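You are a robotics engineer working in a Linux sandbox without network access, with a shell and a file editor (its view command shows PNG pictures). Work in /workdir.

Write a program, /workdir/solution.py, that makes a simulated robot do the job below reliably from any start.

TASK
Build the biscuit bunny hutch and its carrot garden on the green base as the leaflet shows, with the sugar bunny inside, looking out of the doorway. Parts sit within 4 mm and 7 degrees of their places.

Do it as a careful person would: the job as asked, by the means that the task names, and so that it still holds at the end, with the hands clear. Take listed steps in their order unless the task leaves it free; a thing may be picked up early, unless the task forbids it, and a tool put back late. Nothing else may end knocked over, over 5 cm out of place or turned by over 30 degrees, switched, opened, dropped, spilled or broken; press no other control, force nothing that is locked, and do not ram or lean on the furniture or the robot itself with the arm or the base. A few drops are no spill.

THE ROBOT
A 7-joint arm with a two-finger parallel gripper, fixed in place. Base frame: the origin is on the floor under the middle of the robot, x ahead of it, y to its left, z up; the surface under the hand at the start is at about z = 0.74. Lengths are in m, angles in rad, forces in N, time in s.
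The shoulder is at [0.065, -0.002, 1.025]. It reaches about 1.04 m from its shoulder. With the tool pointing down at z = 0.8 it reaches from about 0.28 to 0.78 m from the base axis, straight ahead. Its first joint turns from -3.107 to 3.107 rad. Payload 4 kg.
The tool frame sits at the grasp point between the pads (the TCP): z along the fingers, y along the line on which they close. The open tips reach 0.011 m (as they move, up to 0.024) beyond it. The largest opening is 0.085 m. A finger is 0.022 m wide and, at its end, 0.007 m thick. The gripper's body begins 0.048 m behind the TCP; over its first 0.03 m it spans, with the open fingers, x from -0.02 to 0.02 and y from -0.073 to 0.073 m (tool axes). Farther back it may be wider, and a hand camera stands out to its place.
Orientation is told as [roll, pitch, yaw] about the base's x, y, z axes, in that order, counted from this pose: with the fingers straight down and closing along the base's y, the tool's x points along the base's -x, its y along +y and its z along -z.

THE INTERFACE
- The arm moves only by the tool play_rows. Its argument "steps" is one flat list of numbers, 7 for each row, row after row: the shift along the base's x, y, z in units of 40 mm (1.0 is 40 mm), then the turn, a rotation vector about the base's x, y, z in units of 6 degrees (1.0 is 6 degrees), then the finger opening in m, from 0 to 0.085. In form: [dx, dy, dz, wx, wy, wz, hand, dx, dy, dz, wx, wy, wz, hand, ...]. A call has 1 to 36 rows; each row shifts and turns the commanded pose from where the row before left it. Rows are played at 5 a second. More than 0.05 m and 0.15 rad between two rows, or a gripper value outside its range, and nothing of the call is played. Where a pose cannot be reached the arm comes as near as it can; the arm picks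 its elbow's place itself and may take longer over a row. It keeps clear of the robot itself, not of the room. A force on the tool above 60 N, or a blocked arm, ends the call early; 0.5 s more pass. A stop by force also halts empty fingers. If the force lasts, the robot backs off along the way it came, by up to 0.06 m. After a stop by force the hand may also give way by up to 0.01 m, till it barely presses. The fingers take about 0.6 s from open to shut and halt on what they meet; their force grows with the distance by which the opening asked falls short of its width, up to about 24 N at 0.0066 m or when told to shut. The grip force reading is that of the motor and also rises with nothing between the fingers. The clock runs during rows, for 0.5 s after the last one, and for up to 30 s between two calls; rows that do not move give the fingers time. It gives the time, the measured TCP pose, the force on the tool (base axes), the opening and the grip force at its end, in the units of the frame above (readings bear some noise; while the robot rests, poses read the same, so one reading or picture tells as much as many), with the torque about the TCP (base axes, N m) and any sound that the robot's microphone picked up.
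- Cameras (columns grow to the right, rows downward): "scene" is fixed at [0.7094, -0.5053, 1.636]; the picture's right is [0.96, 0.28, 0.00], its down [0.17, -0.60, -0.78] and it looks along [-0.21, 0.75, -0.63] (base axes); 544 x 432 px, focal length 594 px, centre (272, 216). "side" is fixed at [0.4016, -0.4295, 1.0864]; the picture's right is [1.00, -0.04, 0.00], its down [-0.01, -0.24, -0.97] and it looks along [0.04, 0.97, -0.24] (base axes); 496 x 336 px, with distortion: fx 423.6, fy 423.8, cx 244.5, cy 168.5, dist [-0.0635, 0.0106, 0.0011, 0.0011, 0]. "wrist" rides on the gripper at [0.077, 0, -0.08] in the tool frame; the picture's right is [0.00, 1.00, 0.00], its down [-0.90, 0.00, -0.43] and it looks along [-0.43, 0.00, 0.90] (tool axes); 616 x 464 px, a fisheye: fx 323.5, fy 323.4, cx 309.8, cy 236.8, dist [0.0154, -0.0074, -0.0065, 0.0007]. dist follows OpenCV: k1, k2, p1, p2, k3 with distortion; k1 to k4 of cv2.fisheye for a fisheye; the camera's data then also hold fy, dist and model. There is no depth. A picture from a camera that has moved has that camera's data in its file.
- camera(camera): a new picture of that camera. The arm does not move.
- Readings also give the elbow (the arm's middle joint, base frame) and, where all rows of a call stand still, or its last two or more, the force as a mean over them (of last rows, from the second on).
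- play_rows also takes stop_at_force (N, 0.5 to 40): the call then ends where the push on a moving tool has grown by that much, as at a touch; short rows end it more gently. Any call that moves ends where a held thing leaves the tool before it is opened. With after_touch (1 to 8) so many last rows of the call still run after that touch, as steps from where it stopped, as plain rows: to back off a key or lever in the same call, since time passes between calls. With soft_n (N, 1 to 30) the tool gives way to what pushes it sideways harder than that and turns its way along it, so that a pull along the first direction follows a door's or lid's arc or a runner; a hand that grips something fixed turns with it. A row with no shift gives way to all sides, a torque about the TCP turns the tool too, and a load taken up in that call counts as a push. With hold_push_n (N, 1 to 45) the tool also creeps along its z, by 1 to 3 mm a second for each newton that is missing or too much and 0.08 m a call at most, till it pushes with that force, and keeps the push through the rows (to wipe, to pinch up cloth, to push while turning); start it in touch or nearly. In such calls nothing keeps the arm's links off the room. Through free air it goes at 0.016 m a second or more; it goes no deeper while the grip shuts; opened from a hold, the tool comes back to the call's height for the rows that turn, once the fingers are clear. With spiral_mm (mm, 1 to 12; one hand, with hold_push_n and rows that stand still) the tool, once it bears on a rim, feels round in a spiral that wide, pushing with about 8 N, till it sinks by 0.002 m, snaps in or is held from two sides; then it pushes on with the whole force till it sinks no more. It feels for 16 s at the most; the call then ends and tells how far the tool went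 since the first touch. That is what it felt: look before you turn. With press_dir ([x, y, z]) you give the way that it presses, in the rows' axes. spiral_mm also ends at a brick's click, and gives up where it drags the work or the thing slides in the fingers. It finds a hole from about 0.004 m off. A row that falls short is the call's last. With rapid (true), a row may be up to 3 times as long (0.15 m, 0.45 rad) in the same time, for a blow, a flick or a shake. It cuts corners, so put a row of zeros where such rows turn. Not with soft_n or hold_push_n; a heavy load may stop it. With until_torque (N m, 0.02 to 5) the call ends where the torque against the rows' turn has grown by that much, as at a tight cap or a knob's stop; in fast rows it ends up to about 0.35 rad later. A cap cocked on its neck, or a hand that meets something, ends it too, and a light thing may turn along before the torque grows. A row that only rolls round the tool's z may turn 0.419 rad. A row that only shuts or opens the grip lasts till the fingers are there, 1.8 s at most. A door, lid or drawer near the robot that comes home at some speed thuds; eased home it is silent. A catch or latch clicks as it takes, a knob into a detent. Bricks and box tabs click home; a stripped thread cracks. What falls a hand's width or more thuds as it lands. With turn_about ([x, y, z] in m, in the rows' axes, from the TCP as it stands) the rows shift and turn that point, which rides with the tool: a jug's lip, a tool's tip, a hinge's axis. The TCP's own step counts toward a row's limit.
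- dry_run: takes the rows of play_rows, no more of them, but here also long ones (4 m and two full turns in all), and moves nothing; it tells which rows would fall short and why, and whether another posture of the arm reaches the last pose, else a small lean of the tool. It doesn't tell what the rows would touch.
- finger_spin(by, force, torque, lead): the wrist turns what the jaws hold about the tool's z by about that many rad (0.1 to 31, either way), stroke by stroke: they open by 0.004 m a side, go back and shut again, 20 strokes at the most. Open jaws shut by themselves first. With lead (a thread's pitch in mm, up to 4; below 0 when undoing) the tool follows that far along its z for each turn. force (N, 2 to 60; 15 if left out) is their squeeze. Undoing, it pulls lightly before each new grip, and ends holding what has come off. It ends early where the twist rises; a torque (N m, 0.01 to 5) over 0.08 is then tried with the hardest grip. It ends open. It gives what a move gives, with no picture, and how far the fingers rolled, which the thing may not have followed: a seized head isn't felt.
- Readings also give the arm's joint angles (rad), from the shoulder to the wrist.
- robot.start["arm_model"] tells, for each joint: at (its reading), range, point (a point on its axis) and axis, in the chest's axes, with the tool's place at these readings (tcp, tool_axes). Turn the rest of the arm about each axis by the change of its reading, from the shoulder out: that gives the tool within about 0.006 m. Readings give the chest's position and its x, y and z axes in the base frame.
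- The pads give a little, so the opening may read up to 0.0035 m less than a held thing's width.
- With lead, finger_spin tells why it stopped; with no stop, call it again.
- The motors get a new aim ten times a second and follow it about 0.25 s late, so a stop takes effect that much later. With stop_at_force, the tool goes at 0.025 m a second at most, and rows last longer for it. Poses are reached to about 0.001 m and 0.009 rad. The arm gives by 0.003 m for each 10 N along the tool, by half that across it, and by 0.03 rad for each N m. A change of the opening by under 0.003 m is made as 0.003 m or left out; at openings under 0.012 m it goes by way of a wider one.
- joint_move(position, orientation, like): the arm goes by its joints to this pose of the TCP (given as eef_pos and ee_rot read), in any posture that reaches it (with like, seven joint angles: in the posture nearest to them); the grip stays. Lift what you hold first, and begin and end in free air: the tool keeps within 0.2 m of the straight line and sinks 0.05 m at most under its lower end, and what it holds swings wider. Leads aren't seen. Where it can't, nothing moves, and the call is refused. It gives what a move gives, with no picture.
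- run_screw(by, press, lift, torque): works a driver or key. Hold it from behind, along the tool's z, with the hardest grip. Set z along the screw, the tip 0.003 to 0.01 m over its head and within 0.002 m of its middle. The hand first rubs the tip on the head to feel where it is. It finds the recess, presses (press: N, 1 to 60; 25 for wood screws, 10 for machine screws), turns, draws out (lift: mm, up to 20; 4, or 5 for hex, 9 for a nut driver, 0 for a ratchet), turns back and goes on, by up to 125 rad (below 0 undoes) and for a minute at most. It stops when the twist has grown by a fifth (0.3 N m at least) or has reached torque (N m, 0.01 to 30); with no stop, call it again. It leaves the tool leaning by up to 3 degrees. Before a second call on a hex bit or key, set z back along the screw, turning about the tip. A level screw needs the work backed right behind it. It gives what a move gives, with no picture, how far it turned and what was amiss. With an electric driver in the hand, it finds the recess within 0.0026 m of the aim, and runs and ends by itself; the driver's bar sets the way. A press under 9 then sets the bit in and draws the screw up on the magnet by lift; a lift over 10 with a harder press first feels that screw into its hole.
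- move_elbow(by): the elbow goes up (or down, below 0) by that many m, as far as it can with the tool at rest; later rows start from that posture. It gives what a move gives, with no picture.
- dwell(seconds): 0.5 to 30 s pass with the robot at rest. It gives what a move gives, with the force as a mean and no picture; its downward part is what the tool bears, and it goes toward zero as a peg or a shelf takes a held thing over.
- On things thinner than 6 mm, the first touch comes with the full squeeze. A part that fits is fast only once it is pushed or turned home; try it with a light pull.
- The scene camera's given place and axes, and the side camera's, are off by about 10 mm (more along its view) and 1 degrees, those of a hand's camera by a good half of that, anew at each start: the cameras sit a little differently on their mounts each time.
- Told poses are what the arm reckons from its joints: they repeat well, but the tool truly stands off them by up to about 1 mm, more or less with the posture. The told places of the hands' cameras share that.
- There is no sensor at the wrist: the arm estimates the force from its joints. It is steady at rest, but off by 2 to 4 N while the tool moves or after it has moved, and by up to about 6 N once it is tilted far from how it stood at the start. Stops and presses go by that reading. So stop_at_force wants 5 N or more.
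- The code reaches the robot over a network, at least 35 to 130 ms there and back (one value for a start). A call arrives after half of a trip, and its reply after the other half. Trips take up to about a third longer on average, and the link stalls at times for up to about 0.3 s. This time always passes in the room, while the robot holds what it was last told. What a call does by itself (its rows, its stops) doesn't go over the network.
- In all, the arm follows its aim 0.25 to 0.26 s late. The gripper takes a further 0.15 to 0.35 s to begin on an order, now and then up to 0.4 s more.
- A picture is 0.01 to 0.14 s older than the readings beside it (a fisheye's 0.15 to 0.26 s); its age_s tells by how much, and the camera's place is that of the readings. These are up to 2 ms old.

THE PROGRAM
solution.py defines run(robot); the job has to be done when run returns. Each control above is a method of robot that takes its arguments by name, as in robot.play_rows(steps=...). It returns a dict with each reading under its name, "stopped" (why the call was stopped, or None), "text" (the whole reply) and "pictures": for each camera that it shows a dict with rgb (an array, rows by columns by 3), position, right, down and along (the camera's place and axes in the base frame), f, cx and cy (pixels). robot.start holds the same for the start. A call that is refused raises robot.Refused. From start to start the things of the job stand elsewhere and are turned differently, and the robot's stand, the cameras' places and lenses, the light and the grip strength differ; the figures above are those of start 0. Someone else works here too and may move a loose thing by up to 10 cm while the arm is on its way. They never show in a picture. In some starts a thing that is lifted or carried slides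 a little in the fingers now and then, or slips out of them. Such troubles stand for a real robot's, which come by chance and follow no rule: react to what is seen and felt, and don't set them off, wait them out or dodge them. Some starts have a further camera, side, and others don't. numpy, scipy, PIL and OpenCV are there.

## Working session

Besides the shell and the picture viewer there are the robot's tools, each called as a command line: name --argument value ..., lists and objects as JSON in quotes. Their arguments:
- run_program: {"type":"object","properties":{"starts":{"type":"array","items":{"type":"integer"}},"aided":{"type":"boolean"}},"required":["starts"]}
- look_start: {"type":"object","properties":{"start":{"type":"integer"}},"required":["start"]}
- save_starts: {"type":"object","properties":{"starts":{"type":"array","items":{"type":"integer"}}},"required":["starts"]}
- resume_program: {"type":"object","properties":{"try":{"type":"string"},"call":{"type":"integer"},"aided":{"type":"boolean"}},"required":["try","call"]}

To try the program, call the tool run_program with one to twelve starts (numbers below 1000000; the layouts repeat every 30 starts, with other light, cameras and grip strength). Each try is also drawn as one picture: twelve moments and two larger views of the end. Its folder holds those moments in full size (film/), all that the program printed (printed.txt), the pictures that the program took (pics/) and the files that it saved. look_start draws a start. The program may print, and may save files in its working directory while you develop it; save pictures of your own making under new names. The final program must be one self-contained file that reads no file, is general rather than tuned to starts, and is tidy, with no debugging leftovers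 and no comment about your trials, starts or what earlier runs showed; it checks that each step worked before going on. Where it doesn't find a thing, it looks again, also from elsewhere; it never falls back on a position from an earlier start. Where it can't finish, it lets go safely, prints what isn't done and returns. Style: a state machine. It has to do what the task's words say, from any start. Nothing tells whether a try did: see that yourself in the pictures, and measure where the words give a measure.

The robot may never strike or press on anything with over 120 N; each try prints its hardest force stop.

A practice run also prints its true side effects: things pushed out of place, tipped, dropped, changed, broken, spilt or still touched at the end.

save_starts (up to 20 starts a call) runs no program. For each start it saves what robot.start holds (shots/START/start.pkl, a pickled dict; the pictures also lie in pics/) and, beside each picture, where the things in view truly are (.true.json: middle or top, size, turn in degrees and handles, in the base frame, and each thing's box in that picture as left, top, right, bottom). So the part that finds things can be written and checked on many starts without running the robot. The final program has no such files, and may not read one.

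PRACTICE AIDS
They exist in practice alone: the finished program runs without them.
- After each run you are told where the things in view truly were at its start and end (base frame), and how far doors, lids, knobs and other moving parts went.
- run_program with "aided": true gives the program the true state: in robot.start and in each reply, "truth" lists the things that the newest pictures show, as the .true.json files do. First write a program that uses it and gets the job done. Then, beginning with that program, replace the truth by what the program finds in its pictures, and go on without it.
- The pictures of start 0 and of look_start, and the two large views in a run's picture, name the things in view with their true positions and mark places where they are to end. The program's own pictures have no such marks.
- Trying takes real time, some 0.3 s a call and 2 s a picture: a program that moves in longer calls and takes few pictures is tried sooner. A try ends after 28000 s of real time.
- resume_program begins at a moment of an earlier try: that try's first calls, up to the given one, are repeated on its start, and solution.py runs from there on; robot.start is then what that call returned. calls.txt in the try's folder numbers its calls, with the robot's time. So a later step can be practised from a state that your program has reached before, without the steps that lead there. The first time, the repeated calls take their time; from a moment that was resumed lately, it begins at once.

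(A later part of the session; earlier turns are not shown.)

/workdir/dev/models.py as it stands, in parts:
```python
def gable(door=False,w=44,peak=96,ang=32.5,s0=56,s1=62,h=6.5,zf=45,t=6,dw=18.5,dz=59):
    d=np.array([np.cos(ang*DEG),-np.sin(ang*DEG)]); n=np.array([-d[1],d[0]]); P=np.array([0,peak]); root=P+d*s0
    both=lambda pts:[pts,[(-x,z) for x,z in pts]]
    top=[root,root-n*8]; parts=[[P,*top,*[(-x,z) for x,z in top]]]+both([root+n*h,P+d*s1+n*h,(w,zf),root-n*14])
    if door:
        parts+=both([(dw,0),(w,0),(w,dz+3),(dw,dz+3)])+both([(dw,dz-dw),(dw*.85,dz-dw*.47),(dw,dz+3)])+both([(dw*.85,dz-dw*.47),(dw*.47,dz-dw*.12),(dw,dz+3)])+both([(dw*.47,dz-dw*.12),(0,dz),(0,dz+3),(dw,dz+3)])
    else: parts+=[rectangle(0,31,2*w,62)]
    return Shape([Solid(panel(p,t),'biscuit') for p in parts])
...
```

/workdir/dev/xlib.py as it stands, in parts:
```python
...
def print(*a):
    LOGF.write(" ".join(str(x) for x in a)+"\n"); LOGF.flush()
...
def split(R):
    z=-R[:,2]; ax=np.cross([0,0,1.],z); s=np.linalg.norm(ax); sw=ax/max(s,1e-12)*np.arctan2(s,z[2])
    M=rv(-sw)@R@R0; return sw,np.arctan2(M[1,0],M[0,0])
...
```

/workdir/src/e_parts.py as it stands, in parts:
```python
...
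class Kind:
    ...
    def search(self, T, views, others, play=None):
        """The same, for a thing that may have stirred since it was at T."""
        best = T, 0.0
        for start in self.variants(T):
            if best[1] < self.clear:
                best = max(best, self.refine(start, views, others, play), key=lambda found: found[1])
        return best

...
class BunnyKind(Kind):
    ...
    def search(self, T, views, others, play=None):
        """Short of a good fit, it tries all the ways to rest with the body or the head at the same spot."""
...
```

```bash
cd /workdir && cat > dev/t93.py <<'EOF'
# grip readings by kind in logged runs
import glob,re,collections,numpy as np
D=collections.defaultdict(list)
for f in sorted(glob.glob('/workdir/runs/0[12]*/dev.txt')+glob.glob('/workdir/runs/03*/dev.txt')):
    k=None
    for l in open(f):
        m=re.match(r'locate (.*?) \[',l)
        if m: k=m.group(1)
        m=re.match(r'\s+gap (\S+) grip (\S+)',l)
        if m and k: D[k].append((float(m.group(1)),float(m.group(2)),f.split('/')[-2]))
for k,v in D.items():
    a=np.array([x[:2] for x in v]); print('%-16s n%4d gap'%(k,len(v)),np.percentile(a[:,0],[0,5,50,95,100]).round(1),'grip',np.percentile(a[:,1],[0,5,25,50,75,95,100]).round(1), [x for x in sorted(v,key=lambda x:-x[1])[:3]])
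EOF
python dev/t93.py
```

```text
sugar bunny      n 128 gap [23.8 25.1 25.2 25.7 26.8] grip [ 0.1  3.   4.4  5.7  7.5 10.5 12.4] [(25.4, 12.4, '020_start222'), (25.3, 12.3, '037_start28'), (25.2, 11.8, '020_start218')]
window gable     n  86 gap [3.9 4.3 6.  6.8 6.9] grip [ 7.5  9.3 18.9 25.2 32.6 39.8 41.8] [(4.3, 41.8, '015_start121'), (4.3, 41.5, '019_start121'), (4.3, 40.6, '023_start254')]
biscuit wall     n 167 gap [ 4.7  5.2  6.4 57.1 59.5] grip [ 4.1  8.2 14.9 24.4 31.2 38.8 40.8] [(6.0, 40.8, '019_start121'), (5.3, 40.7, '015_start121'), (6.0, 40.5, '015_start121')]
doorway gable    n  72 gap [3.6 4.3 6.  6.8 6.8] grip [ 8.5 11.5 17.6 25.2 33.7 40.3 40.8] [(4.3, 40.8, '023_start254'), (4.9, 40.6, '023_start254'), (3.6, 40.5, '019_start121')]
biscuit roof     n 145 gap [12.  14.  14.8 14.9 15. ] grip [ 0.   3.4  5.2  6.2  7.4 10.  11.3] [(14.8, 11.3, '023_start254'), (14.9, 10.8, '019_start121'), (14.8, 10.2, '022_start250')]
wafer roll       n  84 gap [ 7.6  9.7 12.  12.5 12.6] grip [ 0.   0.   0.8  1.1  1.4  3.9 14.1] [(7.6, 14.1, '013_start13'), (10.6, 7.0, '013_start12'), (11.2, 4.8, '013_start11')]
marzipan carrot  n 263 gap [11.1 13.9 14.4 14.5 47.6] grip [ 0.7  4.2  5.6  7.   8.5 11.1 16.1] [(14.4, 16.1, '023_start242'), (46.7, 12.6, '021_start237'), (14.4, 12.3, '019_start2')]
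sugar fence      n 157 gap [ 6.6  6.7  6.8  7.1 72. ] grip [ 7.   9.2 16.2 24.8 31.1 39.  41.8] [(6.7, 41.8, '019_start121'), (6.7, 41.8, '021_start233'), (6.7, 41.3, '019_start121')]
```

```bash
cd /workdir && cat > dev/t94.py <<'EOF'
# grip readings by start in logged runs
import glob,re,collections,numpy as np
rows=[]
for f in sorted(glob.glob('/workdir/runs/019*/dev.txt')+glob.glob('/workdir/runs/02[0-3]*/dev.txt')):
    k=None; D=collections.defaultdict(list)
    for l in open(f):
        m=re.match(r'locate (.*?) \[',l)
        if m: k=m.group(1).split()[-1]
        m=re.match(r'\s+gap (\S+) grip (\S+)',l)
        if m and k and (float(m.group(1))<30): D[k].append(float(m.group(2)))
    if D['gable'] and D['bunny'] and D['fence']: rows.append((np.median(D['gable']),f.split('/')[-2][9:],D))
for g,s,D in sorted(rows,key=lambda r:r[0])[::3]:
    print(s,' | '.join(k[:3]+' '+' '.join('%.0f'%x for x in D[k][:3]) for k in ('bunny','gable','wall','fence','roof','carrot')))
EOF
python dev/t94.py; cat > solution.py <<'EOF'
def run(robot):
    def to(o, n=4):
        r = robot.play_rows(steps=[0, 0, 0, 0, 0, 0, o / 1000] * n)
        return "%.1f>%.1f/%.1f" % (o, r["finger_gap"] * 1000, r["grip_force"])
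    out = []
    for o in (7, 6.5, 6, 5.5, 5, 4.5, 4, 3.5):
        out.append(to(o))
        to(19.5)
    print(" ".join(out))
EOF
```

```text
248 bun 3 3 3 | gab 8 9 8 | wal 7 17 9 | fen 7 18 8 | roo 3 3 | car 4 4 3
234 bun 4 | gab 10 27 12 | wal 25 11 | fen 12 11 10 | roo 6 0 6 | car 6 6 6
7 bun 8 5 | gab 14 18 | wal 14 15 | fen 17 16 14 | roo 6 7 7 | car 8 8 10
258 bun 4 | gab 10 25 | wal 10 25 | fen 11 25 10 | roo 6 4 | car 6 6 4
259 bun 2 | gab 20 20 | wal 20 8 | fen 10 9 20 | roo 6 3 | car 5 5 4
0 bun 6 4 | gab 22 23 23 | wal 21 22 | fen 11 21 22 | roo 5 5 | car 7 7 7
123 bun 5 | gab 26 24 | wal 26 24 | fen 25 23 25 | roo 5 6 | car 8 8 8
251 bun 8 | gab 28 28 | wal 26 27 | fen 27 28 27 | roo 7 6 | car 7 7 8
237 bun 5 | gab 32 31 | wal 30 31 | fen 31 31 31 | roo 5 7 | car 7 8 7
260 bun 5 | gab 33 34 | wal 33 15 | fen 33 33 14 | roo 7 4 5 | car 6 7 7
250 bun 8 | gab 36 35 | wal 34 36 | fen 35 35 36 | roo 10 10 10 | car 11 11 11
121 bun 6 | gab 42 39 40 | wal 38 41 | fen 41 41 42 | roo 11 7 | car 9 8 8
```

resume_program --try "040_start356" --call 165

```text
start 356: the program ran to its end; ended at 342 s after 16 calls; force stops 0; side effects: bh front is still touched; picture: runs/043_start356/film.png
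truly, at the start (base frame, m): garden base middle [0.478, 0.496, 0.748], turned -49.0 degrees; window gable middle [0.327, 0.683, 0.792], turned -74.0 degrees; doorway gable middle [0.279, 0.669, 0.792], turned -74.0 degrees; biscuit wall middle [0.23, 0.656, 0.774], turned -74.0 degrees; biscuit wall middle [0.182, 0.643, 0.774], turned -74.0 degrees; sugar fence middle [0.65, 0.36, 0.763], turned -46.0 degrees; sugar fence middle [0.622, 0.334, 0.763], turned -46.0 degrees; sugar fence middle [0.595, 0.307, 0.763], turned -46.0 degrees; marzipan carrot middle [0.607, 0.146, 0.763], turned -126.0 degrees; marzipan carrot middle [0.641, 0.189, 0.763], turned 44.0 degrees; marzipan carrot middle [0.41, 0.317, 0.768], turned -38.0 degrees; marzipan carrot middle [0.452, 0.245, 0.763], turned 164.0 degrees; biscuit roof middle [0.153, 0.529, 0.752], turned -130.0 degrees; biscuit roof middle [0.356, 0.385, 0.757], turned 47.0 degrees; wafer roll middle [0.264, 0.458, 0.751], turned 132.0 degrees; sugar bunny middle [0.712, 0.216, 0.765], turned 81.0 degrees
truly, at the end (base frame, m): garden base middle [0.478, 0.496, 0.748], turned -49.0 degrees; window gable middle [0.466, 0.564, 0.792], turned -49.0 degrees; doorway gable middle [0.283, 0.671, 0.792], turned -74.0 degrees; biscuit wall middle [0.464, 0.512, 0.774], turned -139.0 degrees; biscuit wall middle [0.413, 0.571, 0.774], turned -139.0 degrees; sugar fence middle [0.65, 0.36, 0.763], turned -46.0 degrees; sugar fence middle [0.622, 0.334, 0.763], turned -46.0 degrees; sugar fence middle [0.595, 0.307, 0.763], turned -46.0 degrees; marzipan carrot middle [0.607, 0.146, 0.763], turned -126.0 degrees; marzipan carrot middle [0.641, 0.189, 0.763], turned 44.0 degrees; marzipan carrot middle [0.41, 0.317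, 0.768], turned -38.0 degrees; marzipan carrot middle [0.452, 0.245, 0.763], turned 164.0 degrees; biscuit roof middle [0.153, 0.529, 0.752], turned -130.0 degrees; biscuit roof middle [0.356, 0.385, 0.757], turned 47.0 degrees; wafer roll middle [0.264, 0.458, 0.751], turned 132.0 degrees; sugar bunny middle [0.435, 0.538, 0.775], turned -49.0 degrees
7.0>6.7/0.4 6.5>6.7/2.7 6.0>6.7/4.7 5.5>6.7/5.5 5.0>6.7/6.8 4.5>6.7/7.1 4.0>6.7/6.7 3.5>4.0/35.9
```

```bash
cd /workdir && ls -d runs/*start248 && grep -n -A8 "locate doorway" runs/*start248/dev.txt | head -12; cat > solution.py <<'EOF'
def run(robot):
    def to(o, n=6):
        r = robot.play_rows(steps=[0, 0, 0, 0, 0, 0, o / 1000] * n)
        return r, "%.1f>%.1f/%.1f" % (o, r["finger_gap"] * 1000, r["grip_force"])
    z0 = robot.start["eef_pos"][2]
    for o in (5.5, 4.5, 4.1, 2.5):
        r, text = to(o)
        out = [text, "f0 %.1f" % r["force"][2]]
        for i in range(6):
            r = robot.play_rows(steps=[0, 0, -0.02, 0, 0, 0, o / 1000] * 2 + [0, 0, 0, 0, 0, 0, o / 1000] * 2)
            out.append("%.1f:%.1f" % ((r["eef_pos"][2] - z0) * 1000, r["force"][2]))
        out.append("grip %.1f" % r["grip_force"])
        r, _ = to(14)
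        robot.play_rows(steps=[0, 0, (z0 - r["eef_pos"][2]) / 0.04, 0, 0, 0, 0.014] + [0, 0, 0, 0, 0, 0, 0.014] * 2)
        print(" ".join(out))
EOF
```

```text
runs/022_start248
249:locate doorway gable [574] t1198 cpu125
250-   fit  gable 0.46 0.46 [ 0.  -0.7 -0.4  0.   0.   0.1] err [-1.  0.  0.] y0 t0/0 
251-approach  [577] t1204 cpu125
252-   plan 0.0+0.0 to the doorway gable slant 0/0 lean 0.0/0.0 open 20 roll 0.8/1.0
253-   fit  gable 0.50 0.57 [ 0.1  0.5  0.8  0.   0.  -0.1] err [0. 0. 1.] y0 t0/0 
254-pick  [580] t1210 cpu125
255-   gap 6.7 grip 8.5
256-carry_over  [589] t1223 cpu125
257-     held err [0. 1. 1.] y0 t0/1
```

resume_program --try "040_start356" --call 165

```text
start 356: the program ran to its end; ended at 370 s after 36 calls; force stops 0; side effects: none; picture: runs/044_start356/film.png
truly, at the start (base frame, m): garden base middle [0.478, 0.496, 0.748], turned -49.0 degrees; window gable middle [0.327, 0.683, 0.792], turned -74.0 degrees; doorway gable middle [0.279, 0.669, 0.792], turned -74.0 degrees; biscuit wall middle [0.23, 0.656, 0.774], turned -74.0 degrees; biscuit wall middle [0.182, 0.643, 0.774], turned -74.0 degrees; sugar fence middle [0.65, 0.36, 0.763], turned -46.0 degrees; sugar fence middle [0.622, 0.334, 0.763], turned -46.0 degrees; sugar fence middle [0.595, 0.307, 0.763], turned -46.0 degrees; marzipan carrot middle [0.607, 0.146, 0.763], turned -126.0 degrees; marzipan carrot middle [0.641, 0.189, 0.763], turned 44.0 degrees; marzipan carrot middle [0.41, 0.317, 0.768], turned -38.0 degrees; marzipan carrot middle [0.452, 0.245, 0.763], turned 164.0 degrees; biscuit roof middle [0.153, 0.529, 0.752], turned -130.0 degrees; biscuit roof middle [0.356, 0.385, 0.757], turned 47.0 degrees; wafer roll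 middle [0.264, 0.458, 0.751], turned 132.0 degrees; sugar bunny middle [0.712, 0.216, 0.765], turned 81.0 degrees
truly, at the end (base frame, m): garden base middle [0.478, 0.496, 0.748], turned -49.0 degrees; window gable middle [0.466, 0.564, 0.792], turned -49.0 degrees; doorway gable middle [0.28, 0.671, 0.792], turned -74.0 degrees; biscuit wall middle [0.464, 0.512, 0.774], turned -139.0 degrees; biscuit wall middle [0.413, 0.571, 0.774], turned -139.0 degrees; sugar fence middle [0.65, 0.36, 0.763], turned -46.0 degrees; sugar fence middle [0.622, 0.334, 0.763], turned -46.0 degrees; sugar fence middle [0.595, 0.307, 0.763], turned -46.0 degrees; marzipan carrot middle [0.607, 0.146, 0.763], turned -126.0 degrees; marzipan carrot middle [0.641, 0.189, 0.763], turned 44.0 degrees; marzipan carrot middle [0.41, 0.317, 0.768], turned -38.0 degrees; marzipan carrot middle [0.452, 0.245, 0.763], turned 164.0 degrees; biscuit roof middle [0.153, 0.529, 0.752], turned -130.0 degrees; biscuit roof middle [0.356, 0.385, 0.757], turned 47.0 degrees; wafer roll middle [0.264, 0.458, 0.751], turned 132.0 degrees; sugar bunny middle [0.435, 0.538, 0.775], turned -49.0 degrees
5.5>6.7/6.0 f0 -1.4 -0.2:0.7 -0.3:3.6 -0.3:4.7 -0.9:5.6 -2.9:4.8 -4.3:4.3 grip 5.5
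4.5>6.7/6.3 f0 -1.0 -5.1:1.4 -5.1:3.8 -5.1:5.1 -6.6:6.5 -7.4:8.0 -9.1:7.7 grip 6.9
4.1>6.7/7.0 f0 0.5 -5.5:2.4 -5.5:4.9 -5.5:6.0 -5.9:7.0 -7.4:6.4 -9.2:8.1 grip 7.4
2.5>6.5/14.4 f0 -2.6 -5.9:-0.4 -5.9:1.9 -6.0:3.3 -6.0:5.8 -6.0:8.0 -6.0:9.2 grip 14.8
```

```bash
cd /workdir && cat > solution.py <<'EOF'
def run(robot):
    def to(o, n=4):
        r = robot.play_rows(steps=[0, 0, 0, 0, 0, 0, o / 1000] * n)
        return "%.1f>%.1f/%.1f" % (o, r["finger_gap"] * 1000, r["grip_force"])
    for seq in [(12, 2.5, 2.5)] * 4 + [(5.8, 2.5, 2.5)] * 4 + [(10, 2.5), (14, 2.5), (14, 2.5), (16, 2.5), (12, 1.5), (12, 0.8), (5.8, 1.0), (12, 3.5)]:
        print(" ".join(to(o) for o in seq))
        to(19.5)
EOF
cat > dev/t95.py <<'EOF'
# is the medium grip that of leaning stances; how often do panels meet the rim
import glob,re,collections,numpy as np
C=collections.Counter(); P=collections.Counter()
for f in sorted(glob.glob('/workdir/runs/019*/dev.txt')+glob.glob('/workdir/runs/02[0-3]*/dev.txt')):
    k=None; G=[]; lean=0; first=False
    for l in open(f):
        m=re.match(r'locate (.*?) \[',l)
        if m: k=m.group(1).split()[-1]
        m=re.search(r'plan .* lean (\S+)/',l)
        if m: lean=float(m.group(1))
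        m=re.match(r'\s+gap (\S+) grip (\S+)',l)
        if m and k in('gable','wall','fence') and float(m.group(1))<10: G.append([lean>0,float(m.group(2)),None]); first=True
        m=re.match(r'\s+put (\w+) \[(.*)\]',l)
        if m and first and G: G[-1][2]=(m.group(1),float(m.group(2).split()[2])>4); first=False
    if len(G)>=6:
        top=max(g[1] for g in G)
        for le,g,p in G: C[le,'full' if g>.7*top else 'medium']+=1; P['full' if g>.7*top else 'medium',p]+=1
print('lean,grip',dict(C)); print('grip,(touched,short)',dict(P))
EOF
python dev/t95.py
```

```text
lean,grip {(False, 'full'): 193, (False, 'medium'): 66, (True, 'full'): 19, (True, 'medium'): 2}
grip,(touched,short) {('full', ('False', False)): 142, ('full', ('True', True)): 31, ('medium', ('True', False)): 6, ('medium', ('False', False)): 42, ('medium', ('True', True)): 8, ('full', ('True', False)): 25, ('full', None): 14, ('medium', None): 10, ('medium', ('False', True)): 2}
```

resume_program --try "040_start356" --call 165

```text
start 356: the program ran to its end; ended at 410 s after 56 calls; force stops 0; side effects: bh front broken; bh front is still touched; picture: runs/045_start356/film.png
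truly, at the start (base frame, m): garden base middle [0.478, 0.496, 0.748], turned -49.0 degrees; window gable middle [0.327, 0.683, 0.792], turned -74.0 degrees; doorway gable middle [0.279, 0.669, 0.792], turned -74.0 degrees; biscuit wall middle [0.23, 0.656, 0.774], turned -74.0 degrees; biscuit wall middle [0.182, 0.643, 0.774], turned -74.0 degrees; sugar fence middle [0.65, 0.36, 0.763], turned -46.0 degrees; sugar fence middle [0.622, 0.334, 0.763], turned -46.0 degrees; sugar fence middle [0.595, 0.307, 0.763], turned -46.0 degrees; marzipan carrot middle [0.607, 0.146, 0.763], turned -126.0 degrees; marzipan carrot middle [0.641, 0.189, 0.763], turned 44.0 degrees; marzipan carrot middle [0.41, 0.317, 0.768], turned -38.0 degrees; marzipan carrot middle [0.452, 0.245, 0.763], turned 164.0 degrees; biscuit roof middle [0.153, 0.529, 0.752], turned -130.0 degrees; biscuit roof middle [0.356, 0.385, 0.757], turned 47.0 degrees; wafer roll middle [0.264, 0.458, 0.751], turned 132.0 degrees; sugar bunny middle [0.712, 0.216, 0.765], turned 81.0 degrees
truly, at the end (base frame, m): garden base middle [0.478, 0.496, 0.748], turned -49.0 degrees; window gable middle [0.466, 0.564, 0.792], turned -49.0 degrees; doorway gable middle [0.275, 0.668, 0.792], turned -74.0 degrees; biscuit wall middle [0.464, 0.512, 0.774], turned -139.0 degrees; biscuit wall middle [0.413, 0.571, 0.774], turned -139.0 degrees; sugar fence middle [0.65, 0.36, 0.763], turned -46.0 degrees; sugar fence middle [0.622, 0.334, 0.763], turned -46.0 degrees; sugar fence middle [0.595, 0.307, 0.763], turned -46.0 degrees; marzipan carrot middle [0.607, 0.146, 0.763], turned -126.0 degrees; marzipan carrot middle [0.641, 0.189, 0.763], turned 44.0 degrees; marzipan carrot middle [0.41, 0.317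, 0.768], turned -38.0 degrees; marzipan carrot middle [0.452, 0.245, 0.763], turned 164.0 degrees; biscuit roof middle [0.153, 0.529, 0.752], turned -130.0 degrees; biscuit roof middle [0.356, 0.385, 0.757], turned 47.0 degrees; wafer roll middle [0.264, 0.458, 0.751], turned 132.0 degrees; sugar bunny middle [0.435, 0.538, 0.775], turned -49.0 degrees
12.0>12.4/0.1 2.5>3.6/38.3 2.5>3.2/38.2
12.0>12.0/0.0 2.5>3.2/12.8 2.5>3.2/12.3
12.0>12.0/0.0 2.5>3.2/12.4 2.5>3.2/12.7
12.0>12.0/0.2 2.5>3.2/13.0 2.5>3.2/12.8
5.8>6.0/0.1 2.5>3.2/11.3 2.5>3.2/11.9
5.8>6.0/0.1 2.5>3.2/11.8 2.5>3.2/12.1
5.8>6.0/0.1 2.5>3.2/11.9 2.5>3.2/12.0
5.8>6.0/0.2 2.5>3.2/11.3 2.5>3.2/11.8
10.0>10.0/0.0 2.5>3.2/13.0
14.0>13.9/0.0 2.5>3.2/13.3
14.0>13.9/0.1 2.5>3.2/12.9
16.0>16.1/0.0 2.5>3.2/13.0
12.0>12.0/0.1 1.5>3.2/37.8
12.0>12.0/0.1 0.8>3.2/38.2
5.8>6.0/0.2 1.0>3.2/38.5
12.0>12.0/0.0 3.5>4.0/0.0
```

```bash
cd /workdir && cat > solution.py <<'EOF'
def run(robot):
    def to(o, n=4):
        r = robot.play_rows(steps=[0, 0, 0, 0, 0, 0, o / 1000] * n)
        return "%.1f>%.1f/%.1f" % (o, r["finger_gap"] * 1000, r["grip_force"])
    for seq in [(4.2, 4.2)] * 5 + [(5.8, 2.6, 2.6)] * 7 + [(6.2, 3.0, 3.0)] * 3:
        print(" ".join(to(o) for o in seq))
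        to(19.5)
EOF
```

```text
(no output)
```

resume_program --try "040_start356" --call 165

```text
start 356: the program ran to its end; ended at 407 s after 55 calls; force stops 0; side effects: bh front is still touched; picture: runs/046_start356/film.png
truly, at the start (base frame, m): garden base middle [0.478, 0.496, 0.748], turned -49.0 degrees; window gable middle [0.327, 0.683, 0.792], turned -74.0 degrees; doorway gable middle [0.279, 0.669, 0.792], turned -74.0 degrees; biscuit wall middle [0.23, 0.656, 0.774], turned -74.0 degrees; biscuit wall middle [0.182, 0.643, 0.774], turned -74.0 degrees; sugar fence middle [0.65, 0.36, 0.763], turned -46.0 degrees; sugar fence middle [0.622, 0.334, 0.763], turned -46.0 degrees; sugar fence middle [0.595, 0.307, 0.763], turned -46.0 degrees; marzipan carrot middle [0.607, 0.146, 0.763], turned -126.0 degrees; marzipan carrot middle [0.641, 0.189, 0.763], turned 44.0 degrees; marzipan carrot middle [0.41, 0.317, 0.768], turned -38.0 degrees; marzipan carrot middle [0.452, 0.245, 0.763], turned 164.0 degrees; biscuit roof middle [0.153, 0.529, 0.752], turned -130.0 degrees; biscuit roof middle [0.356, 0.385, 0.757], turned 47.0 degrees; wafer roll middle [0.264, 0.458, 0.751], turned 132.0 degrees; sugar bunny middle [0.712, 0.216, 0.765], turned 81.0 degrees
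truly, at the end (base frame, m): garden base middle [0.478, 0.496, 0.748], turned -49.0 degrees; window gable middle [0.466, 0.564, 0.792], turned -49.0 degrees; doorway gable middle [0.275, 0.668, 0.792], turned -74.0 degrees; biscuit wall middle [0.464, 0.512, 0.774], turned -139.0 degrees; biscuit wall middle [0.413, 0.571, 0.774], turned -139.0 degrees; sugar fence middle [0.65, 0.36, 0.763], turned -46.0 degrees; sugar fence middle [0.622, 0.334, 0.763], turned -46.0 degrees; sugar fence middle [0.595, 0.307, 0.763], turned -46.0 degrees; marzipan carrot middle [0.607, 0.146, 0.763], turned -126.0 degrees; marzipan carrot middle [0.641, 0.189, 0.763], turned 44.0 degrees; marzipan carrot middle [0.41, 0.317, 0.768], turned -38.0 degrees; marzipan carrot middle [0.452, 0.245, 0.763], turned 164.0 degrees; biscuit roof middle [0.153, 0.529, 0.752], turned -130.0 degrees; biscuit roof middle [0.356, 0.385, 0.757], turned 47.0 degrees; wafer roll middle [0.264, 0.458, 0.751], turned 132.0 degrees; sugar bunny middle [0.435, 0.538, 0.775], turned -49.0 degrees
4.2>4.0/35.4 4.2>3.6/34.6
4.2>4.0/5.9 4.2>4.0/5.4
4.2>4.0/4.9 4.2>4.0/5.6
4.2>4.0/5.0 4.2>4.0/5.3
4.2>4.0/4.7 4.2>4.0/5.3
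5.8>6.0/0.1 2.6>3.6/13.2 2.6>3.6/13.3
5.8>6.0/0.1 2.6>3.6/13.8 2.6>3.6/13.7
5.8>6.0/0.1 2.6>4.0/4.7 2.6>3.6/10.4
5.8>6.0/0.0 2.6>3.6/13.7 2.6>3.6/13.0
5.8>6.0/0.1 2.6>3.6/10.9 2.6>3.6/11.5
5.8>6.0/0.0 2.6>3.6/11.0 2.6>3.6/11.5
5.8>6.0/0.0 2.6>3.6/11.8 2.6>3.6/12.3
6.2>6.0/0.1 3.0>3.6/10.2 3.0>3.6/10.7
6.2>6.0/0.1 3.0>3.6/12.9 3.0>3.6/13.0
6.2>6.0/0.0 3.0>3.6/11.4 3.0>3.6/11.4
```

```bash
cd /workdir && sed -n 352,385p runs/040_start356/calls.txt | awk '{printf "%s@%s%s ", $1,$2,($4=="camera"?"C":"")}'; cat > dev/notes_grip.txt <<'EOF'
356 (run 040): doorway gable crushed at call 166 (closing 19.5 -> 2.5: gap 3.6, grip 38.9). Resume 040_start356 call 165 = fingers around intact gable.
full squeeze seen for 19.5->4.2, 19.5->3.5, 12->2.5; light (5-7) for 5.5,5,4.5,4; medium 14 for 2.5 once. Light grip slides at 6-8 N, medium holds > 12 N.
EOF
```

```text
352@634.5 353@635.5 354@636.4 355@639.0 356@640.5 357@641.9 358@643.8 359@643.9C 360@649.3 361@651.3 362@651.3C 363@653.4 364@657.3 365@657.4C 366@658.4 367@659.4 368@660.3 369@662.6 370@663.6 371@664.6 372@665.7 373@667.4 374@669.5 375@677.0 376@677.1C 377@678.1 378@679.0 379@680.0 380@682.5 381@684.1 382@685.4 383@685.5C 384@687.5 385@687.5C 
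```

```bash
cd /workdir && cat > solution.py <<'EOF'
import numpy as np
def run(robot):
    rng = np.random.default_rng(1)
    yaw = robot.start["ee_rot"][2]
    y = np.array([-np.sin(yaw), np.cos(yaw)])
    here = np.array(robot.start["eef_pos"][:2])
    home = here.copy()
    def to(o, n=4):
        r = robot.play_rows(steps=[0, 0, 0, 0, 0, 0, o / 1000] * n)
        return "%.0f" % r["grip_force"]
    for seq in [(3.0,), (4.2,), (5.0,), (5.6,), (6.0,), (6.0, 2.8), (9.5, 3.0), (9.0, 6.0, 2.8)]:
        out = []
        for k in range(10):
            goal = home + y * (0, 1, -1, 0.5, -0.5)[k % 5] / 1000
            r = robot.play_rows(steps=[0, 0, 0, 0, 0, 0, 0.02] * 4)
            d = (goal - np.array(r["eef_pos"][:2])) / 0.04
            robot.play_rows(steps=[d[0], d[1], 0, 0, 0, 0, 0.02] + [0, 0, 0, 0, 0, 0, 0.02])
            out.append(">".join(to(o) for o in seq))
        print(seq, " ".join(out))
EOF
```

```text
(no output)
```

resume_program --try "040_start356" --call 372

```text
start 356: the program ran to its end; ended at 1088 s after 280 calls; force stops 0; side effects: bh front broken; bh fence is still touched; picture: runs/047_start356/film.png
truly, at the start (base frame, m): garden base middle [0.478, 0.496, 0.748], turned -49.0 degrees; window gable middle [0.327, 0.683, 0.792], turned -74.0 degrees; doorway gable middle [0.279, 0.669, 0.792], turned -74.0 degrees; biscuit wall middle [0.23, 0.656, 0.774], turned -74.0 degrees; biscuit wall middle [0.182, 0.643, 0.774], turned -74.0 degrees; sugar fence middle [0.65, 0.36, 0.763], turned -46.0 degrees; sugar fence middle [0.622, 0.334, 0.763], turned -46.0 degrees; sugar fence middle [0.595, 0.307, 0.763], turned -46.0 degrees; marzipan carrot middle [0.607, 0.146, 0.763], turned -126.0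 degrees; marzipan carrot middle [0.641, 0.189, 0.763], turned 44.0 degrees; marzipan carrot middle [0.41, 0.317, 0.768], turned -38.0 degrees; marzipan carrot middle [0.452, 0.245, 0.763], turned 164.0 degrees; biscuit roof middle [0.153, 0.529, 0.752], turned -130.0 degrees; biscuit roof middle [0.356, 0.385, 0.757], turned 47.0 degrees; wafer roll middle [0.264, 0.458, 0.751], turned 132.0 degrees; sugar bunny middle [0.712, 0.216, 0.765], turned 81.0 degrees
truly, at the end (base frame, m): garden base middle [0.478, 0.496, 0.748], turned -49.0 degrees; window gable middle [0.466, 0.564, 0.792], turned -49.0 degrees; doorway gable middle [0.411, 0.517, 0.792], turned -49.0 degrees; biscuit wall middle [0.464, 0.512, 0.774], turned -139.0 degrees; biscuit wall middle [0.414, 0.571, 0.774], turned -139.0 degrees; sugar fence middle [0.651, 0.361, 0.763], turned -46.0 degrees; sugar fence middle [0.623, 0.334, 0.763], turned -46.0 degrees; sugar fence middle [0.595, 0.308, 0.763], turned -46.0 degrees; marzipan carrot middle [0.491, 0.453, 0.767], turned 54.0 degrees; marzipan carrot middle [0.519, 0.478, 0.767], turned -150.0 degrees; marzipan carrot middle [0.516, 0.423, 0.767], turned 7.0 degrees; marzipan carrot middle [0.545, 0.447, 0.767], turned 165.0 degrees; biscuit roof middle [0.418, 0.563, 0.835], turned 130.0 degrees; biscuit roof middle [0.458, 0.517, 0.835], turned 130.0 degrees; wafer roll middle [0.438, 0.54, 0.849], turned 130.0 degrees; garden holder middle [0.589, 0.302, 0.747], turned -46.0 degrees
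(3.0,) 39 18 16 16 15 16 16 16 16 16
(4.2,) 9 37 10 7 13 8 37 10 7 38
(5.0,) 37 36 36 37 37 37 36 36 36 36
(5.6,) 36 3 4 5 6 6 5 6 6 5
(6.0,) 6 5 6 6 5 5 5 5 5 5
(6.0, 2.8) 6>36 3>36 3>36 3>35 4>36 3>36 3>36 3>35 4>36 3>36
(9.5, 3.0) 0>18 0>16 0>16 0>15 0>16 0>16 0>16 0>16 0>16 0>16
(9.0, 6.0, 2.8) 0>0>33 0>35>34 0>4>36 0>4>36 0>1>35 0>4>36 0>4>36 0>4>36 0>3>36 0>3>14
```

```bash
cd /workdir && cat >> dev/notes_grip.txt <<'EOF'
Resume 040_start356 call 372 = fingers around fence (rigid). 10 repeats from 20: 3.0 -> 39 then 16s; 4.2 mixed; 5.0 always 36; 5.6, 6.0 light 5; (6,2.8) always 36; (9.5,3.0) always 16
EOF
cat > solution.py <<'EOF'
import numpy as np
def run(robot):
    def to(o, n=4):
        r = robot.play_rows(steps=[0, 0, 0, 0, 0, 0, o / 1000] * n)
        return r
    for seq in [(40, 20, 3.0), (40, 20, 26, 3.0), (40, 20, 9.5, 3.0), (40, 20, 12, 3.0), (40, 20, 6.2, 12, 3.0), (40, 20, 6.2, 20, 3.0),
                (40, 19.5, 2.5), (20, "w", 3.0), (19, 3.0), (21, 3.0), (23, 3.0), (20, 2.5), (20, 3.5), (40, 20, 6.0), (40, 20, 5.7)]:
        out = []
        for k in range(7):
            for o in seq:
                r = robot.dwell(seconds=8) if o == "w" else to(o)
            out.append("%.0f/%.1f" % (r["grip_force"], r["finger_gap"] * 1000))
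        print(seq, " ".join(out))
EOF
```

```text
(no output)
```

resume_program --try "040_start356" --call 372

```text
start 356: the program ran to its end; ended at 1295 s after 329 calls; force stops 0; side effects: bh front broken; bh fence is still touched; picture: runs/048_start356/film.png
truly, at the start (base frame, m): garden base middle [0.478, 0.496, 0.748], turned -49.0 degrees; window gable middle [0.327, 0.683, 0.792], turned -74.0 degrees; doorway gable middle [0.279, 0.669, 0.792], turned -74.0 degrees; biscuit wall middle [0.23, 0.656, 0.774], turned -74.0 degrees; biscuit wall middle [0.182, 0.643, 0.774], turned -74.0 degrees; sugar fence middle [0.65, 0.36, 0.763], turned -46.0 degrees; sugar fence middle [0.622, 0.334, 0.763], turned -46.0 degrees; sugar fence middle [0.595, 0.307, 0.763], turned -46.0 degrees; marzipan carrot middle [0.607, 0.146, 0.763], turned -126.0 degrees; marzipan carrot middle [0.641, 0.189, 0.763], turned 44.0 degrees; marzipan carrot middle [0.41, 0.317, 0.768], turned -38.0 degrees; marzipan carrot middle [0.452, 0.245, 0.763], turned 164.0 degrees; biscuit roof middle [0.153, 0.529, 0.752], turned -130.0 degrees; biscuit roof middle [0.356, 0.385, 0.757], turned 47.0 degrees; wafer roll middle [0.264, 0.458, 0.751], turned 132.0 degrees; sugar bunny middle [0.712, 0.216, 0.765], turned 81.0 degrees
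truly, at the end (base frame, m): garden base middle [0.478, 0.496, 0.748], turned -49.0 degrees; doorway gable middle [0.411, 0.517, 0.792], turned -49.0 degrees; biscuit wall middle [0.464, 0.512, 0.774], turned -139.0 degrees; biscuit wall middle [0.414, 0.571, 0.774], turned -139.0 degrees; sugar fence middle [0.65, 0.36, 0.763], turned -46.0 degrees; sugar fence middle [0.622, 0.334, 0.763], turned -46.0 degrees; sugar fence middle [0.595, 0.308, 0.763], turned -46.0 degrees; marzipan carrot middle [0.491, 0.453, 0.767], turned 54.0 degrees; marzipan carrot middle [0.519, 0.478, 0.767], turned -150.0 degrees; marzipan carrot middle [0.516, 0.423, 0.767], turned 7.0 degrees; marzipan carrot middle [0.545, 0.447, 0.767], turned 165.0 degrees; biscuit roof middle [0.418, 0.563, 0.835], turned 130.0 degrees; biscuit roof middle [0.458, 0.517, 0.835], turned 130.0 degrees; wafer roll middle [0.438, 0.54, 0.849], turned 130.0 degrees; garden holder middle [0.589, 0.302, 0.747], turned -46.0 degrees; pink icing bottle middle [0.718, 0.131, 0.787], turned -45.0 degrees
(40, 20, 3.0) 38/6.7 18/6.7 16/6.7 16/6.7 16/6.7 15/6.7 16/6.7
(40, 20, 26, 3.0) 16/6.7 16/6.7 16/6.7 16/6.7 15/6.7 16/6.7 16/6.7
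(40, 20, 9.5, 3.0) 16/6.7 16/6.7 16/6.7 16/6.7 16/6.7 16/6.7 16/6.7
(40, 20, 12, 3.0) 16/6.7 16/6.7 16/6.7 16/6.7 16/6.7 17/6.7 16/6.7
(40, 20, 6.2, 12, 3.0) 38/6.7 39/6.7 39/6.7 39/6.7 39/6.7 39/6.7 39/6.7
(40, 20, 6.2, 20, 3.0) 39/6.7 39/6.7 40/6.7 39/6.7 39/6.7 39/6.7 39/6.7
(40, 19.5, 2.5) 18/6.7 16/6.7 16/6.7 16/6.7 16/6.7 16/6.7 16/6.7
(20, 'w', 3.0) 16/6.7 16/6.7 16/6.7 16/6.7 16/6.7 16/6.7 16/6.7
(19, 3.0) 16/6.7 16/6.7 16/6.7 16/6.7 16/6.7 16/6.7 17/6.7
(21, 3.0) 16/6.7 16/6.7 16/6.7 16/6.7 16/6.7 16/6.7 16/6.7
(23, 3.0) 16/6.7 16/6.7 16/6.7 16/6.7 16/6.7 16/6.7 15/6.7
(20, 2.5) 16/6.7 16/6.7 16/6.7 16/6.7 16/6.7 16/6.7 16/6.7
(20, 3.5) 16/6.7 16/6.7 16/6.7 16/6.7 16/6.7 16/6.7 16/6.7
(40, 20, 6.0) 2/6.7 4/6.7 4/6.7 6/6.7 5/6.7 6/6.7 6/6.7
(40, 20, 5.7) 6/6.7 6/6.7 5/6.7 5/6.7 6/6.7 5/6.7 5/6.7
```

```bash
cd /workdir && cat >> dev/notes_grip.txt <<'EOF'
048: asked 2.5/3/3.5 after a previous firm grip -> always 16; after a previous 6.2 light grip (or first grip) -> always 39; 5.7/6.0 always light 2-6
EOF
cat > solution.py <<'EOF'
import numpy as np
def run(robot):
    z0 = robot.start["eef_pos"][2]
    last = dict(r=robot.start, o=20)
    def to(o, n=4):
        last["o"] = o
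        last["r"] = robot.play_rows(steps=[0, 0, 0, 0, 0, 0, o / 1000] * n)
    def z(h):
        d = (z0 + h - last["r"]["eef_pos"][2]) / 0.04 / 4
        last["r"] = robot.play_rows(steps=[0, 0, d, 0, 0, 0, last["o"] / 1000] * 4 + [0, 0, 0, 0, 0, 0, last["o"] / 1000])
    U, D = "u", "d"
    for seq in [(6.2, 20, U, D, 3), (6.2, 20, U, 0, 20, D, 3), (6.2, 20, U, 3, 20, D, 3), (6.2, 20, U, 85, 20, D, 3),
                (20, U, D, 3), (20, U, 85, 20, D, 3), (12.2, 14.7, U, 85, 20, D, 3), (20, U, 0, 20, D, 3), (20, U, 3, 20, D, 3),
                (20, U, 6.2, 20, D, 3), (20, U, 12, 20, D, 3)]:
        out = []
        for k in range(5):
            air = ""
            for o in seq:
                z(0.05) if o == U else z(0) if o == D else to(o)
                if o in (0, 3) and last["r"]["eef_pos"][2] > z0 + 0.02:
                    air = "(%.0f/%.1f)" % (last["r"]["grip_force"], last["r"]["finger_gap"] * 1000)
            out.append(air + "%.0f" % last["r"]["grip_force"])
            if seq[0] == 6.2:
                to(20)
        print(seq, " ".join(out))
EOF
```

```text
(no output)
```

resume_program --try "040_start356" --call 372

```text
start 356: the program ran to its end; ended at 1277 s after 355 calls; force stops 0; side effects: bh front broken; bh fence is still touched; picture: runs/049_start356/film.png
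truly, at the start (base frame, m): garden base middle [0.478, 0.496, 0.748], turned -49.0 degrees; window gable middle [0.327, 0.683, 0.792], turned -74.0 degrees; doorway gable middle [0.279, 0.669, 0.792], turned -74.0 degrees; biscuit wall middle [0.23, 0.656, 0.774], turned -74.0 degrees; biscuit wall middle [0.182, 0.643, 0.774], turned -74.0 degrees; sugar fence middle [0.65, 0.36, 0.763], turned -46.0 degrees; sugar fence middle [0.622, 0.334, 0.763], turned -46.0 degrees; sugar fence middle [0.595, 0.307, 0.763], turned -46.0 degrees; marzipan carrot middle [0.607, 0.146, 0.763], turned -126.0 degrees; marzipan carrot middle [0.641, 0.189, 0.763], turned 44.0 degrees; marzipan carrot middle [0.41, 0.317, 0.768], turned -38.0 degrees; marzipan carrot middle [0.452, 0.245, 0.763], turned 164.0 degrees; biscuit roof middle [0.153, 0.529, 0.752], turned -130.0 degrees; biscuit roof middle [0.356, 0.385, 0.757], turned 47.0 degrees; wafer roll middle [0.264, 0.458, 0.751], turned 132.0 degrees; sugar bunny middle [0.712, 0.216, 0.765], turned 81.0 degrees
truly, at the end (base frame, m): garden base middle [0.478, 0.496, 0.748], turned -49.0 degrees; doorway gable middle [0.411, 0.517, 0.792], turned -49.0 degrees; biscuit wall middle [0.464, 0.512, 0.774], turned -139.0 degrees; biscuit wall middle [0.414, 0.571, 0.774], turned -139.0 degrees; sugar fence middle [0.65, 0.36, 0.763], turned -46.0 degrees; sugar fence middle [0.623, 0.334, 0.763], turned -46.0 degrees; sugar fence middle [0.595, 0.308, 0.763], turned -46.0 degrees; marzipan carrot middle [0.491, 0.453, 0.767], turned 54.0 degrees; marzipan carrot middle [0.519, 0.478, 0.767], turned -150.0 degrees; marzipan carrot middle [0.516, 0.423, 0.767], turned 7.0 degrees; marzipan carrot middle [0.545, 0.447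, 0.767], turned 165.0 degrees; biscuit roof middle [0.418, 0.563, 0.835], turned 130.0 degrees; biscuit roof middle [0.458, 0.517, 0.835], turned 130.0 degrees; wafer roll middle [0.438, 0.54, 0.849], turned 130.0 degrees; garden holder middle [0.589, 0.302, 0.747], turned -46.0 degrees; pink icing bottle middle [0.718, 0.131, 0.787], turned -45.0 degrees
(6.2, 20, 'u', 'd', 3) 39 39 39 39 39
(6.2, 20, 'u', 0, 20, 'd', 3) (34/0.0)18 (34/0.0)38 (35/0.0)18 (34/0.0)18 (35/0.0)17
(6.2, 20, 'u', 3, 20, 'd', 3) (0/3.6)39 (0/3.6)14 (0/4.0)39 (0/3.6)13 (0/4.0)39
(6.2, 20, 'u', 85, 20, 'd', 3) 14 14 13 16 14
(20, 'u', 'd', 3) 16 16 16 16 16
(20, 'u', 85, 20, 'd', 3) 13 40 39 39 13
(12.2, 14.7, 'u', 85, 20, 'd', 3) 40 16 16 39 14
(20, 'u', 0, 20, 'd', 3) (31/0.0)18 (33/0.0)18 (33/0.0)39 (35/0.0)18 (33/0.0)39
(20, 'u', 3, 20, 'd', 3) (0/1.9)39 (0/4.0)39 (0/1.9)18 (0/2.4)15 (0/2.4)13
(20, 'u', 6.2, 20, 'd', 3) 39 39 18 15 13
(20, 'u', 12, 20, 'd', 3) 15 16 16 16 16
```

```bash
cd /workdir && cat >> dev/notes_grip.txt <<'EOF'
049: priming in the air does not control medium/full (pseudo-random with history)
EOF
cat > dev/t96.py <<'EOF'
# gap against grip for the biscuit panels
import glob,re,collections,numpy as np
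D=collections.defaultdict(list)
for f in sorted(glob.glob('/workdir/runs/01[59]*/dev.txt')+glob.glob('/workdir/runs/0[23]*/dev.txt')):
    k=None
    for l in open(f):
        m=re.match(r'locate (.*?) \[',l)
        if m: k=m.group(1)
        m=re.match(r'\s+gap (\S+) grip (\S+)',l)
        if m and k in('window gable','doorway gable','biscuit wall') and float(m.group(1))<10: D[k].append((float(m.group(1)),float(m.group(2))))
for k,v in D.items():
    a=np.array(v); print(k,' | '.join('%d-%d n%d %.1f..%.1f'%(lo,lo+4,len(s),s.min(),s.max()) for lo in range(6,42,4) for s in [a[(a[:,1]>=lo)&(a[:,1]<lo+4),0]] if len(s)))
EOF
python dev/t96.py; sed -n '/^def gable_shape/,/^def fence/p' src/b_models.py; sed -n '/^def tip_reach/,/^WRIST/p' src/b_models.py; cat > solution.py <<'EOF'
def run(robot):
    def to(o, n=4):
        r = robot.play_rows(steps=[0, 0, 0, 0, 0, 0, o / 1000] * n)
        return "%.1f>%.1f/%.1f" % (o, r["finger_gap"] * 1000, r["grip_force"])
    robot.play_rows(steps=[0, 0, -0.05, 0, 0, 0, 0.0195] * 5 + [0, 0, 0, 0, 0, 0, 0.0195] * 2)
    print(to(0), to(0), to(0, 12), to(19.5), to(6.0), to(19.5))
    robot.play_rows(steps=[0, 0, 0.05, 0, 0, 0, 0.0195] * 5 + [0, 0, 0, 0, 0, 0, 0.0195] * 2)
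    print(to(6.0), to(19.5))
EOF
```

```text
window gable 6-10 n5 6.0..6.9 | 10-14 n9 6.4..6.8 | 14-18 n5 4.8..6.8 | 18-22 n11 5.5..6.5 | 22-26 n14 5.6..6.5 | 26-30 n8 4.7..6.1 | 30-34 n9 4.7..5.9 | 34-38 n8 4.5..6.0 | 38-42 n9 3.9..5.2
biscuit wall 6-10 n11 6.7..6.9 | 10-14 n14 4.8..6.8 | 14-18 n13 6.4..6.9 | 18-22 n15 6.1..6.9 | 22-26 n21 5.9..6.8 | 26-30 n21 5.1..6.8 | 30-34 n15 5.1..6.8 | 34-38 n19 5.2..6.5 | 38-42 n13 4.7..6.4
doorway gable 6-10 n3 6.7..6.8 | 10-14 n6 4.8..6.8 | 14-18 n9 6.3..6.8 | 18-22 n6 6.3..6.5 | 22-26 n9 5.6..6.5 | 26-30 n9 5.5..6.5 | 30-34 n4 4.8..6.0 | 34-38 n8 4.8..6.0 | 38-42 n10 3.6..5.3
def gable_shape(doorway):
    """A gable: the slopes end in hooks that hold the roof."""
    def eave(along, above):
        return along * np.cos(SLOPE) + above * np.sin(SLOPE), 95 - along * np.sin(SLOPE) + above * np.cos(SLOPE)

    right, left = mirrored([eave(56, 0), eave(56, -8)])
    outlines = [[(0, 95), *right, *left], *mirrored([eave(56, 6), eave(62, 6), (44, 45.5), eave(56, -14)])]
    if doorway:
        outlines += mirrored([(18.5, 0), (44, 0), (44, 62), (18.5, 62)])
        outlines += mirrored([(18.5, 40.5), (15.7, 50.3), (18.5, 62)])
        outlines += mirrored([(15.7, 50.3), (8.7, 56.8), (18.5, 62)])
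        outlines += mirrored([(8.7, 56.8), (0, 59), (0, 62), (18.5, 62)])
    else:
        outlines.append(rectangle(0, 31, 88, 62))
    return Shape([Solid(panel(outline, 6), "biscuit") for outline in outlines])


def fence_shape():
def tip_reach(gap):
    """How far the finger tips stand beyond the TCP at this opening."""
    return np.sqrt(57.5 ** 2 - (gap / MM / 2 - 5.5) ** 2) * MM - 33.3 * MM


@lru_cache(maxsize=None)
def _fingers(half):
    tip = tip_reach(2 * half * MM) / MM
    pieces = [box((-11, 11), (half, half + 7), (tip - 38, tip)),
              box((-7.5, 7.5), (half + 7, half + 13.5), (tip - 38, tip - 6)),
              box((-15, 15), (half, half + 32), (tip - 52, tip - 36)) + box((-19, 19), (6, 66 + half / 5), (-85, -60))]
    return Shape([Solid(np.multiply(piece, (1, side, 1)), "dark") for piece in pieces for side in (-1, 1)]
                 + [Solid(box((-20, 20), (-42, 42), (-100, -48)), "dark")], spacing=4 * MM)


def fingers(gap):
    """The gripper at this opening, in the tool's frame."""
    return _fingers(round(gap / MM * 2) / 4)
```

resume_program --try "040_start356" --call 165

```text
start 356: the program ran to its end; ended at 333 s after 10 calls; force stops 0; side effects: bh front broken; bh front is still touched; picture: runs/050_start356/film.png
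truly, at the start (base frame, m): garden base middle [0.478, 0.496, 0.748], turned -49.0 degrees; window gable middle [0.327, 0.683, 0.792], turned -74.0 degrees; doorway gable middle [0.279, 0.669, 0.792], turned -74.0 degrees; biscuit wall middle [0.23, 0.656, 0.774], turned -74.0 degrees; biscuit wall middle [0.182, 0.643, 0.774], turned -74.0 degrees; sugar fence middle [0.65, 0.36, 0.763], turned -46.0 degrees; sugar fence middle [0.622, 0.334, 0.763], turned -46.0 degrees; sugar fence middle [0.595, 0.307, 0.763], turned -46.0 degrees; marzipan carrot middle [0.607, 0.146, 0.763], turned -126.0 degrees; marzipan carrot middle [0.641, 0.189, 0.763], turned 44.0 degrees; marzipan carrot middle [0.41, 0.317, 0.768], turned -38.0 degrees; marzipan carrot middle [0.452, 0.245, 0.763], turned 164.0 degrees; biscuit roof middle [0.153, 0.529, 0.752], turned -130.0 degrees; biscuit roof middle [0.356, 0.385, 0.757], turned 47.0 degrees; wafer roll middle [0.264, 0.458, 0.751], turned 132.0 degrees; sugar bunny middle [0.712, 0.216, 0.765], turned 81.0 degrees
truly, at the end (base frame, m): garden base middle [0.478, 0.496, 0.748], turned -49.0 degrees; window gable middle [0.466, 0.564, 0.792], turned -49.0 degrees; doorway gable middle [0.283, 0.671, 0.792], turned -74.0 degrees; biscuit wall middle [0.464, 0.512, 0.774], turned -139.0 degrees; biscuit wall middle [0.413, 0.571, 0.774], turned -139.0 degrees; sugar fence middle [0.65, 0.36, 0.763], turned -46.0 degrees; sugar fence middle [0.622, 0.334, 0.763], turned -46.0 degrees; sugar fence middle [0.595, 0.307, 0.763], turned -46.0 degrees; marzipan carrot middle [0.607, 0.146, 0.763], turned -126.0 degrees; marzipan carrot middle [0.641, 0.189, 0.763], turned 44.0 degrees; marzipan carrot middle [0.41, 0.317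, 0.768], turned -38.0 degrees; marzipan carrot middle [0.452, 0.245, 0.763], turned 164.0 degrees; biscuit roof middle [0.153, 0.529, 0.752], turned -130.0 degrees; biscuit roof middle [0.356, 0.385, 0.757], turned 47.0 degrees; wafer roll middle [0.264, 0.458, 0.751], turned 132.0 degrees; sugar bunny middle [0.435, 0.538, 0.775], turned -49.0 degrees
0.0>3.6/38.4 0.0>3.2/37.9 0.0>3.2/38.1 19.5>19.9/0.2 6.0>6.0/0.0 19.5>19.9/0.1
6.0>6.0/0.1 19.5>19.2/0.0
```

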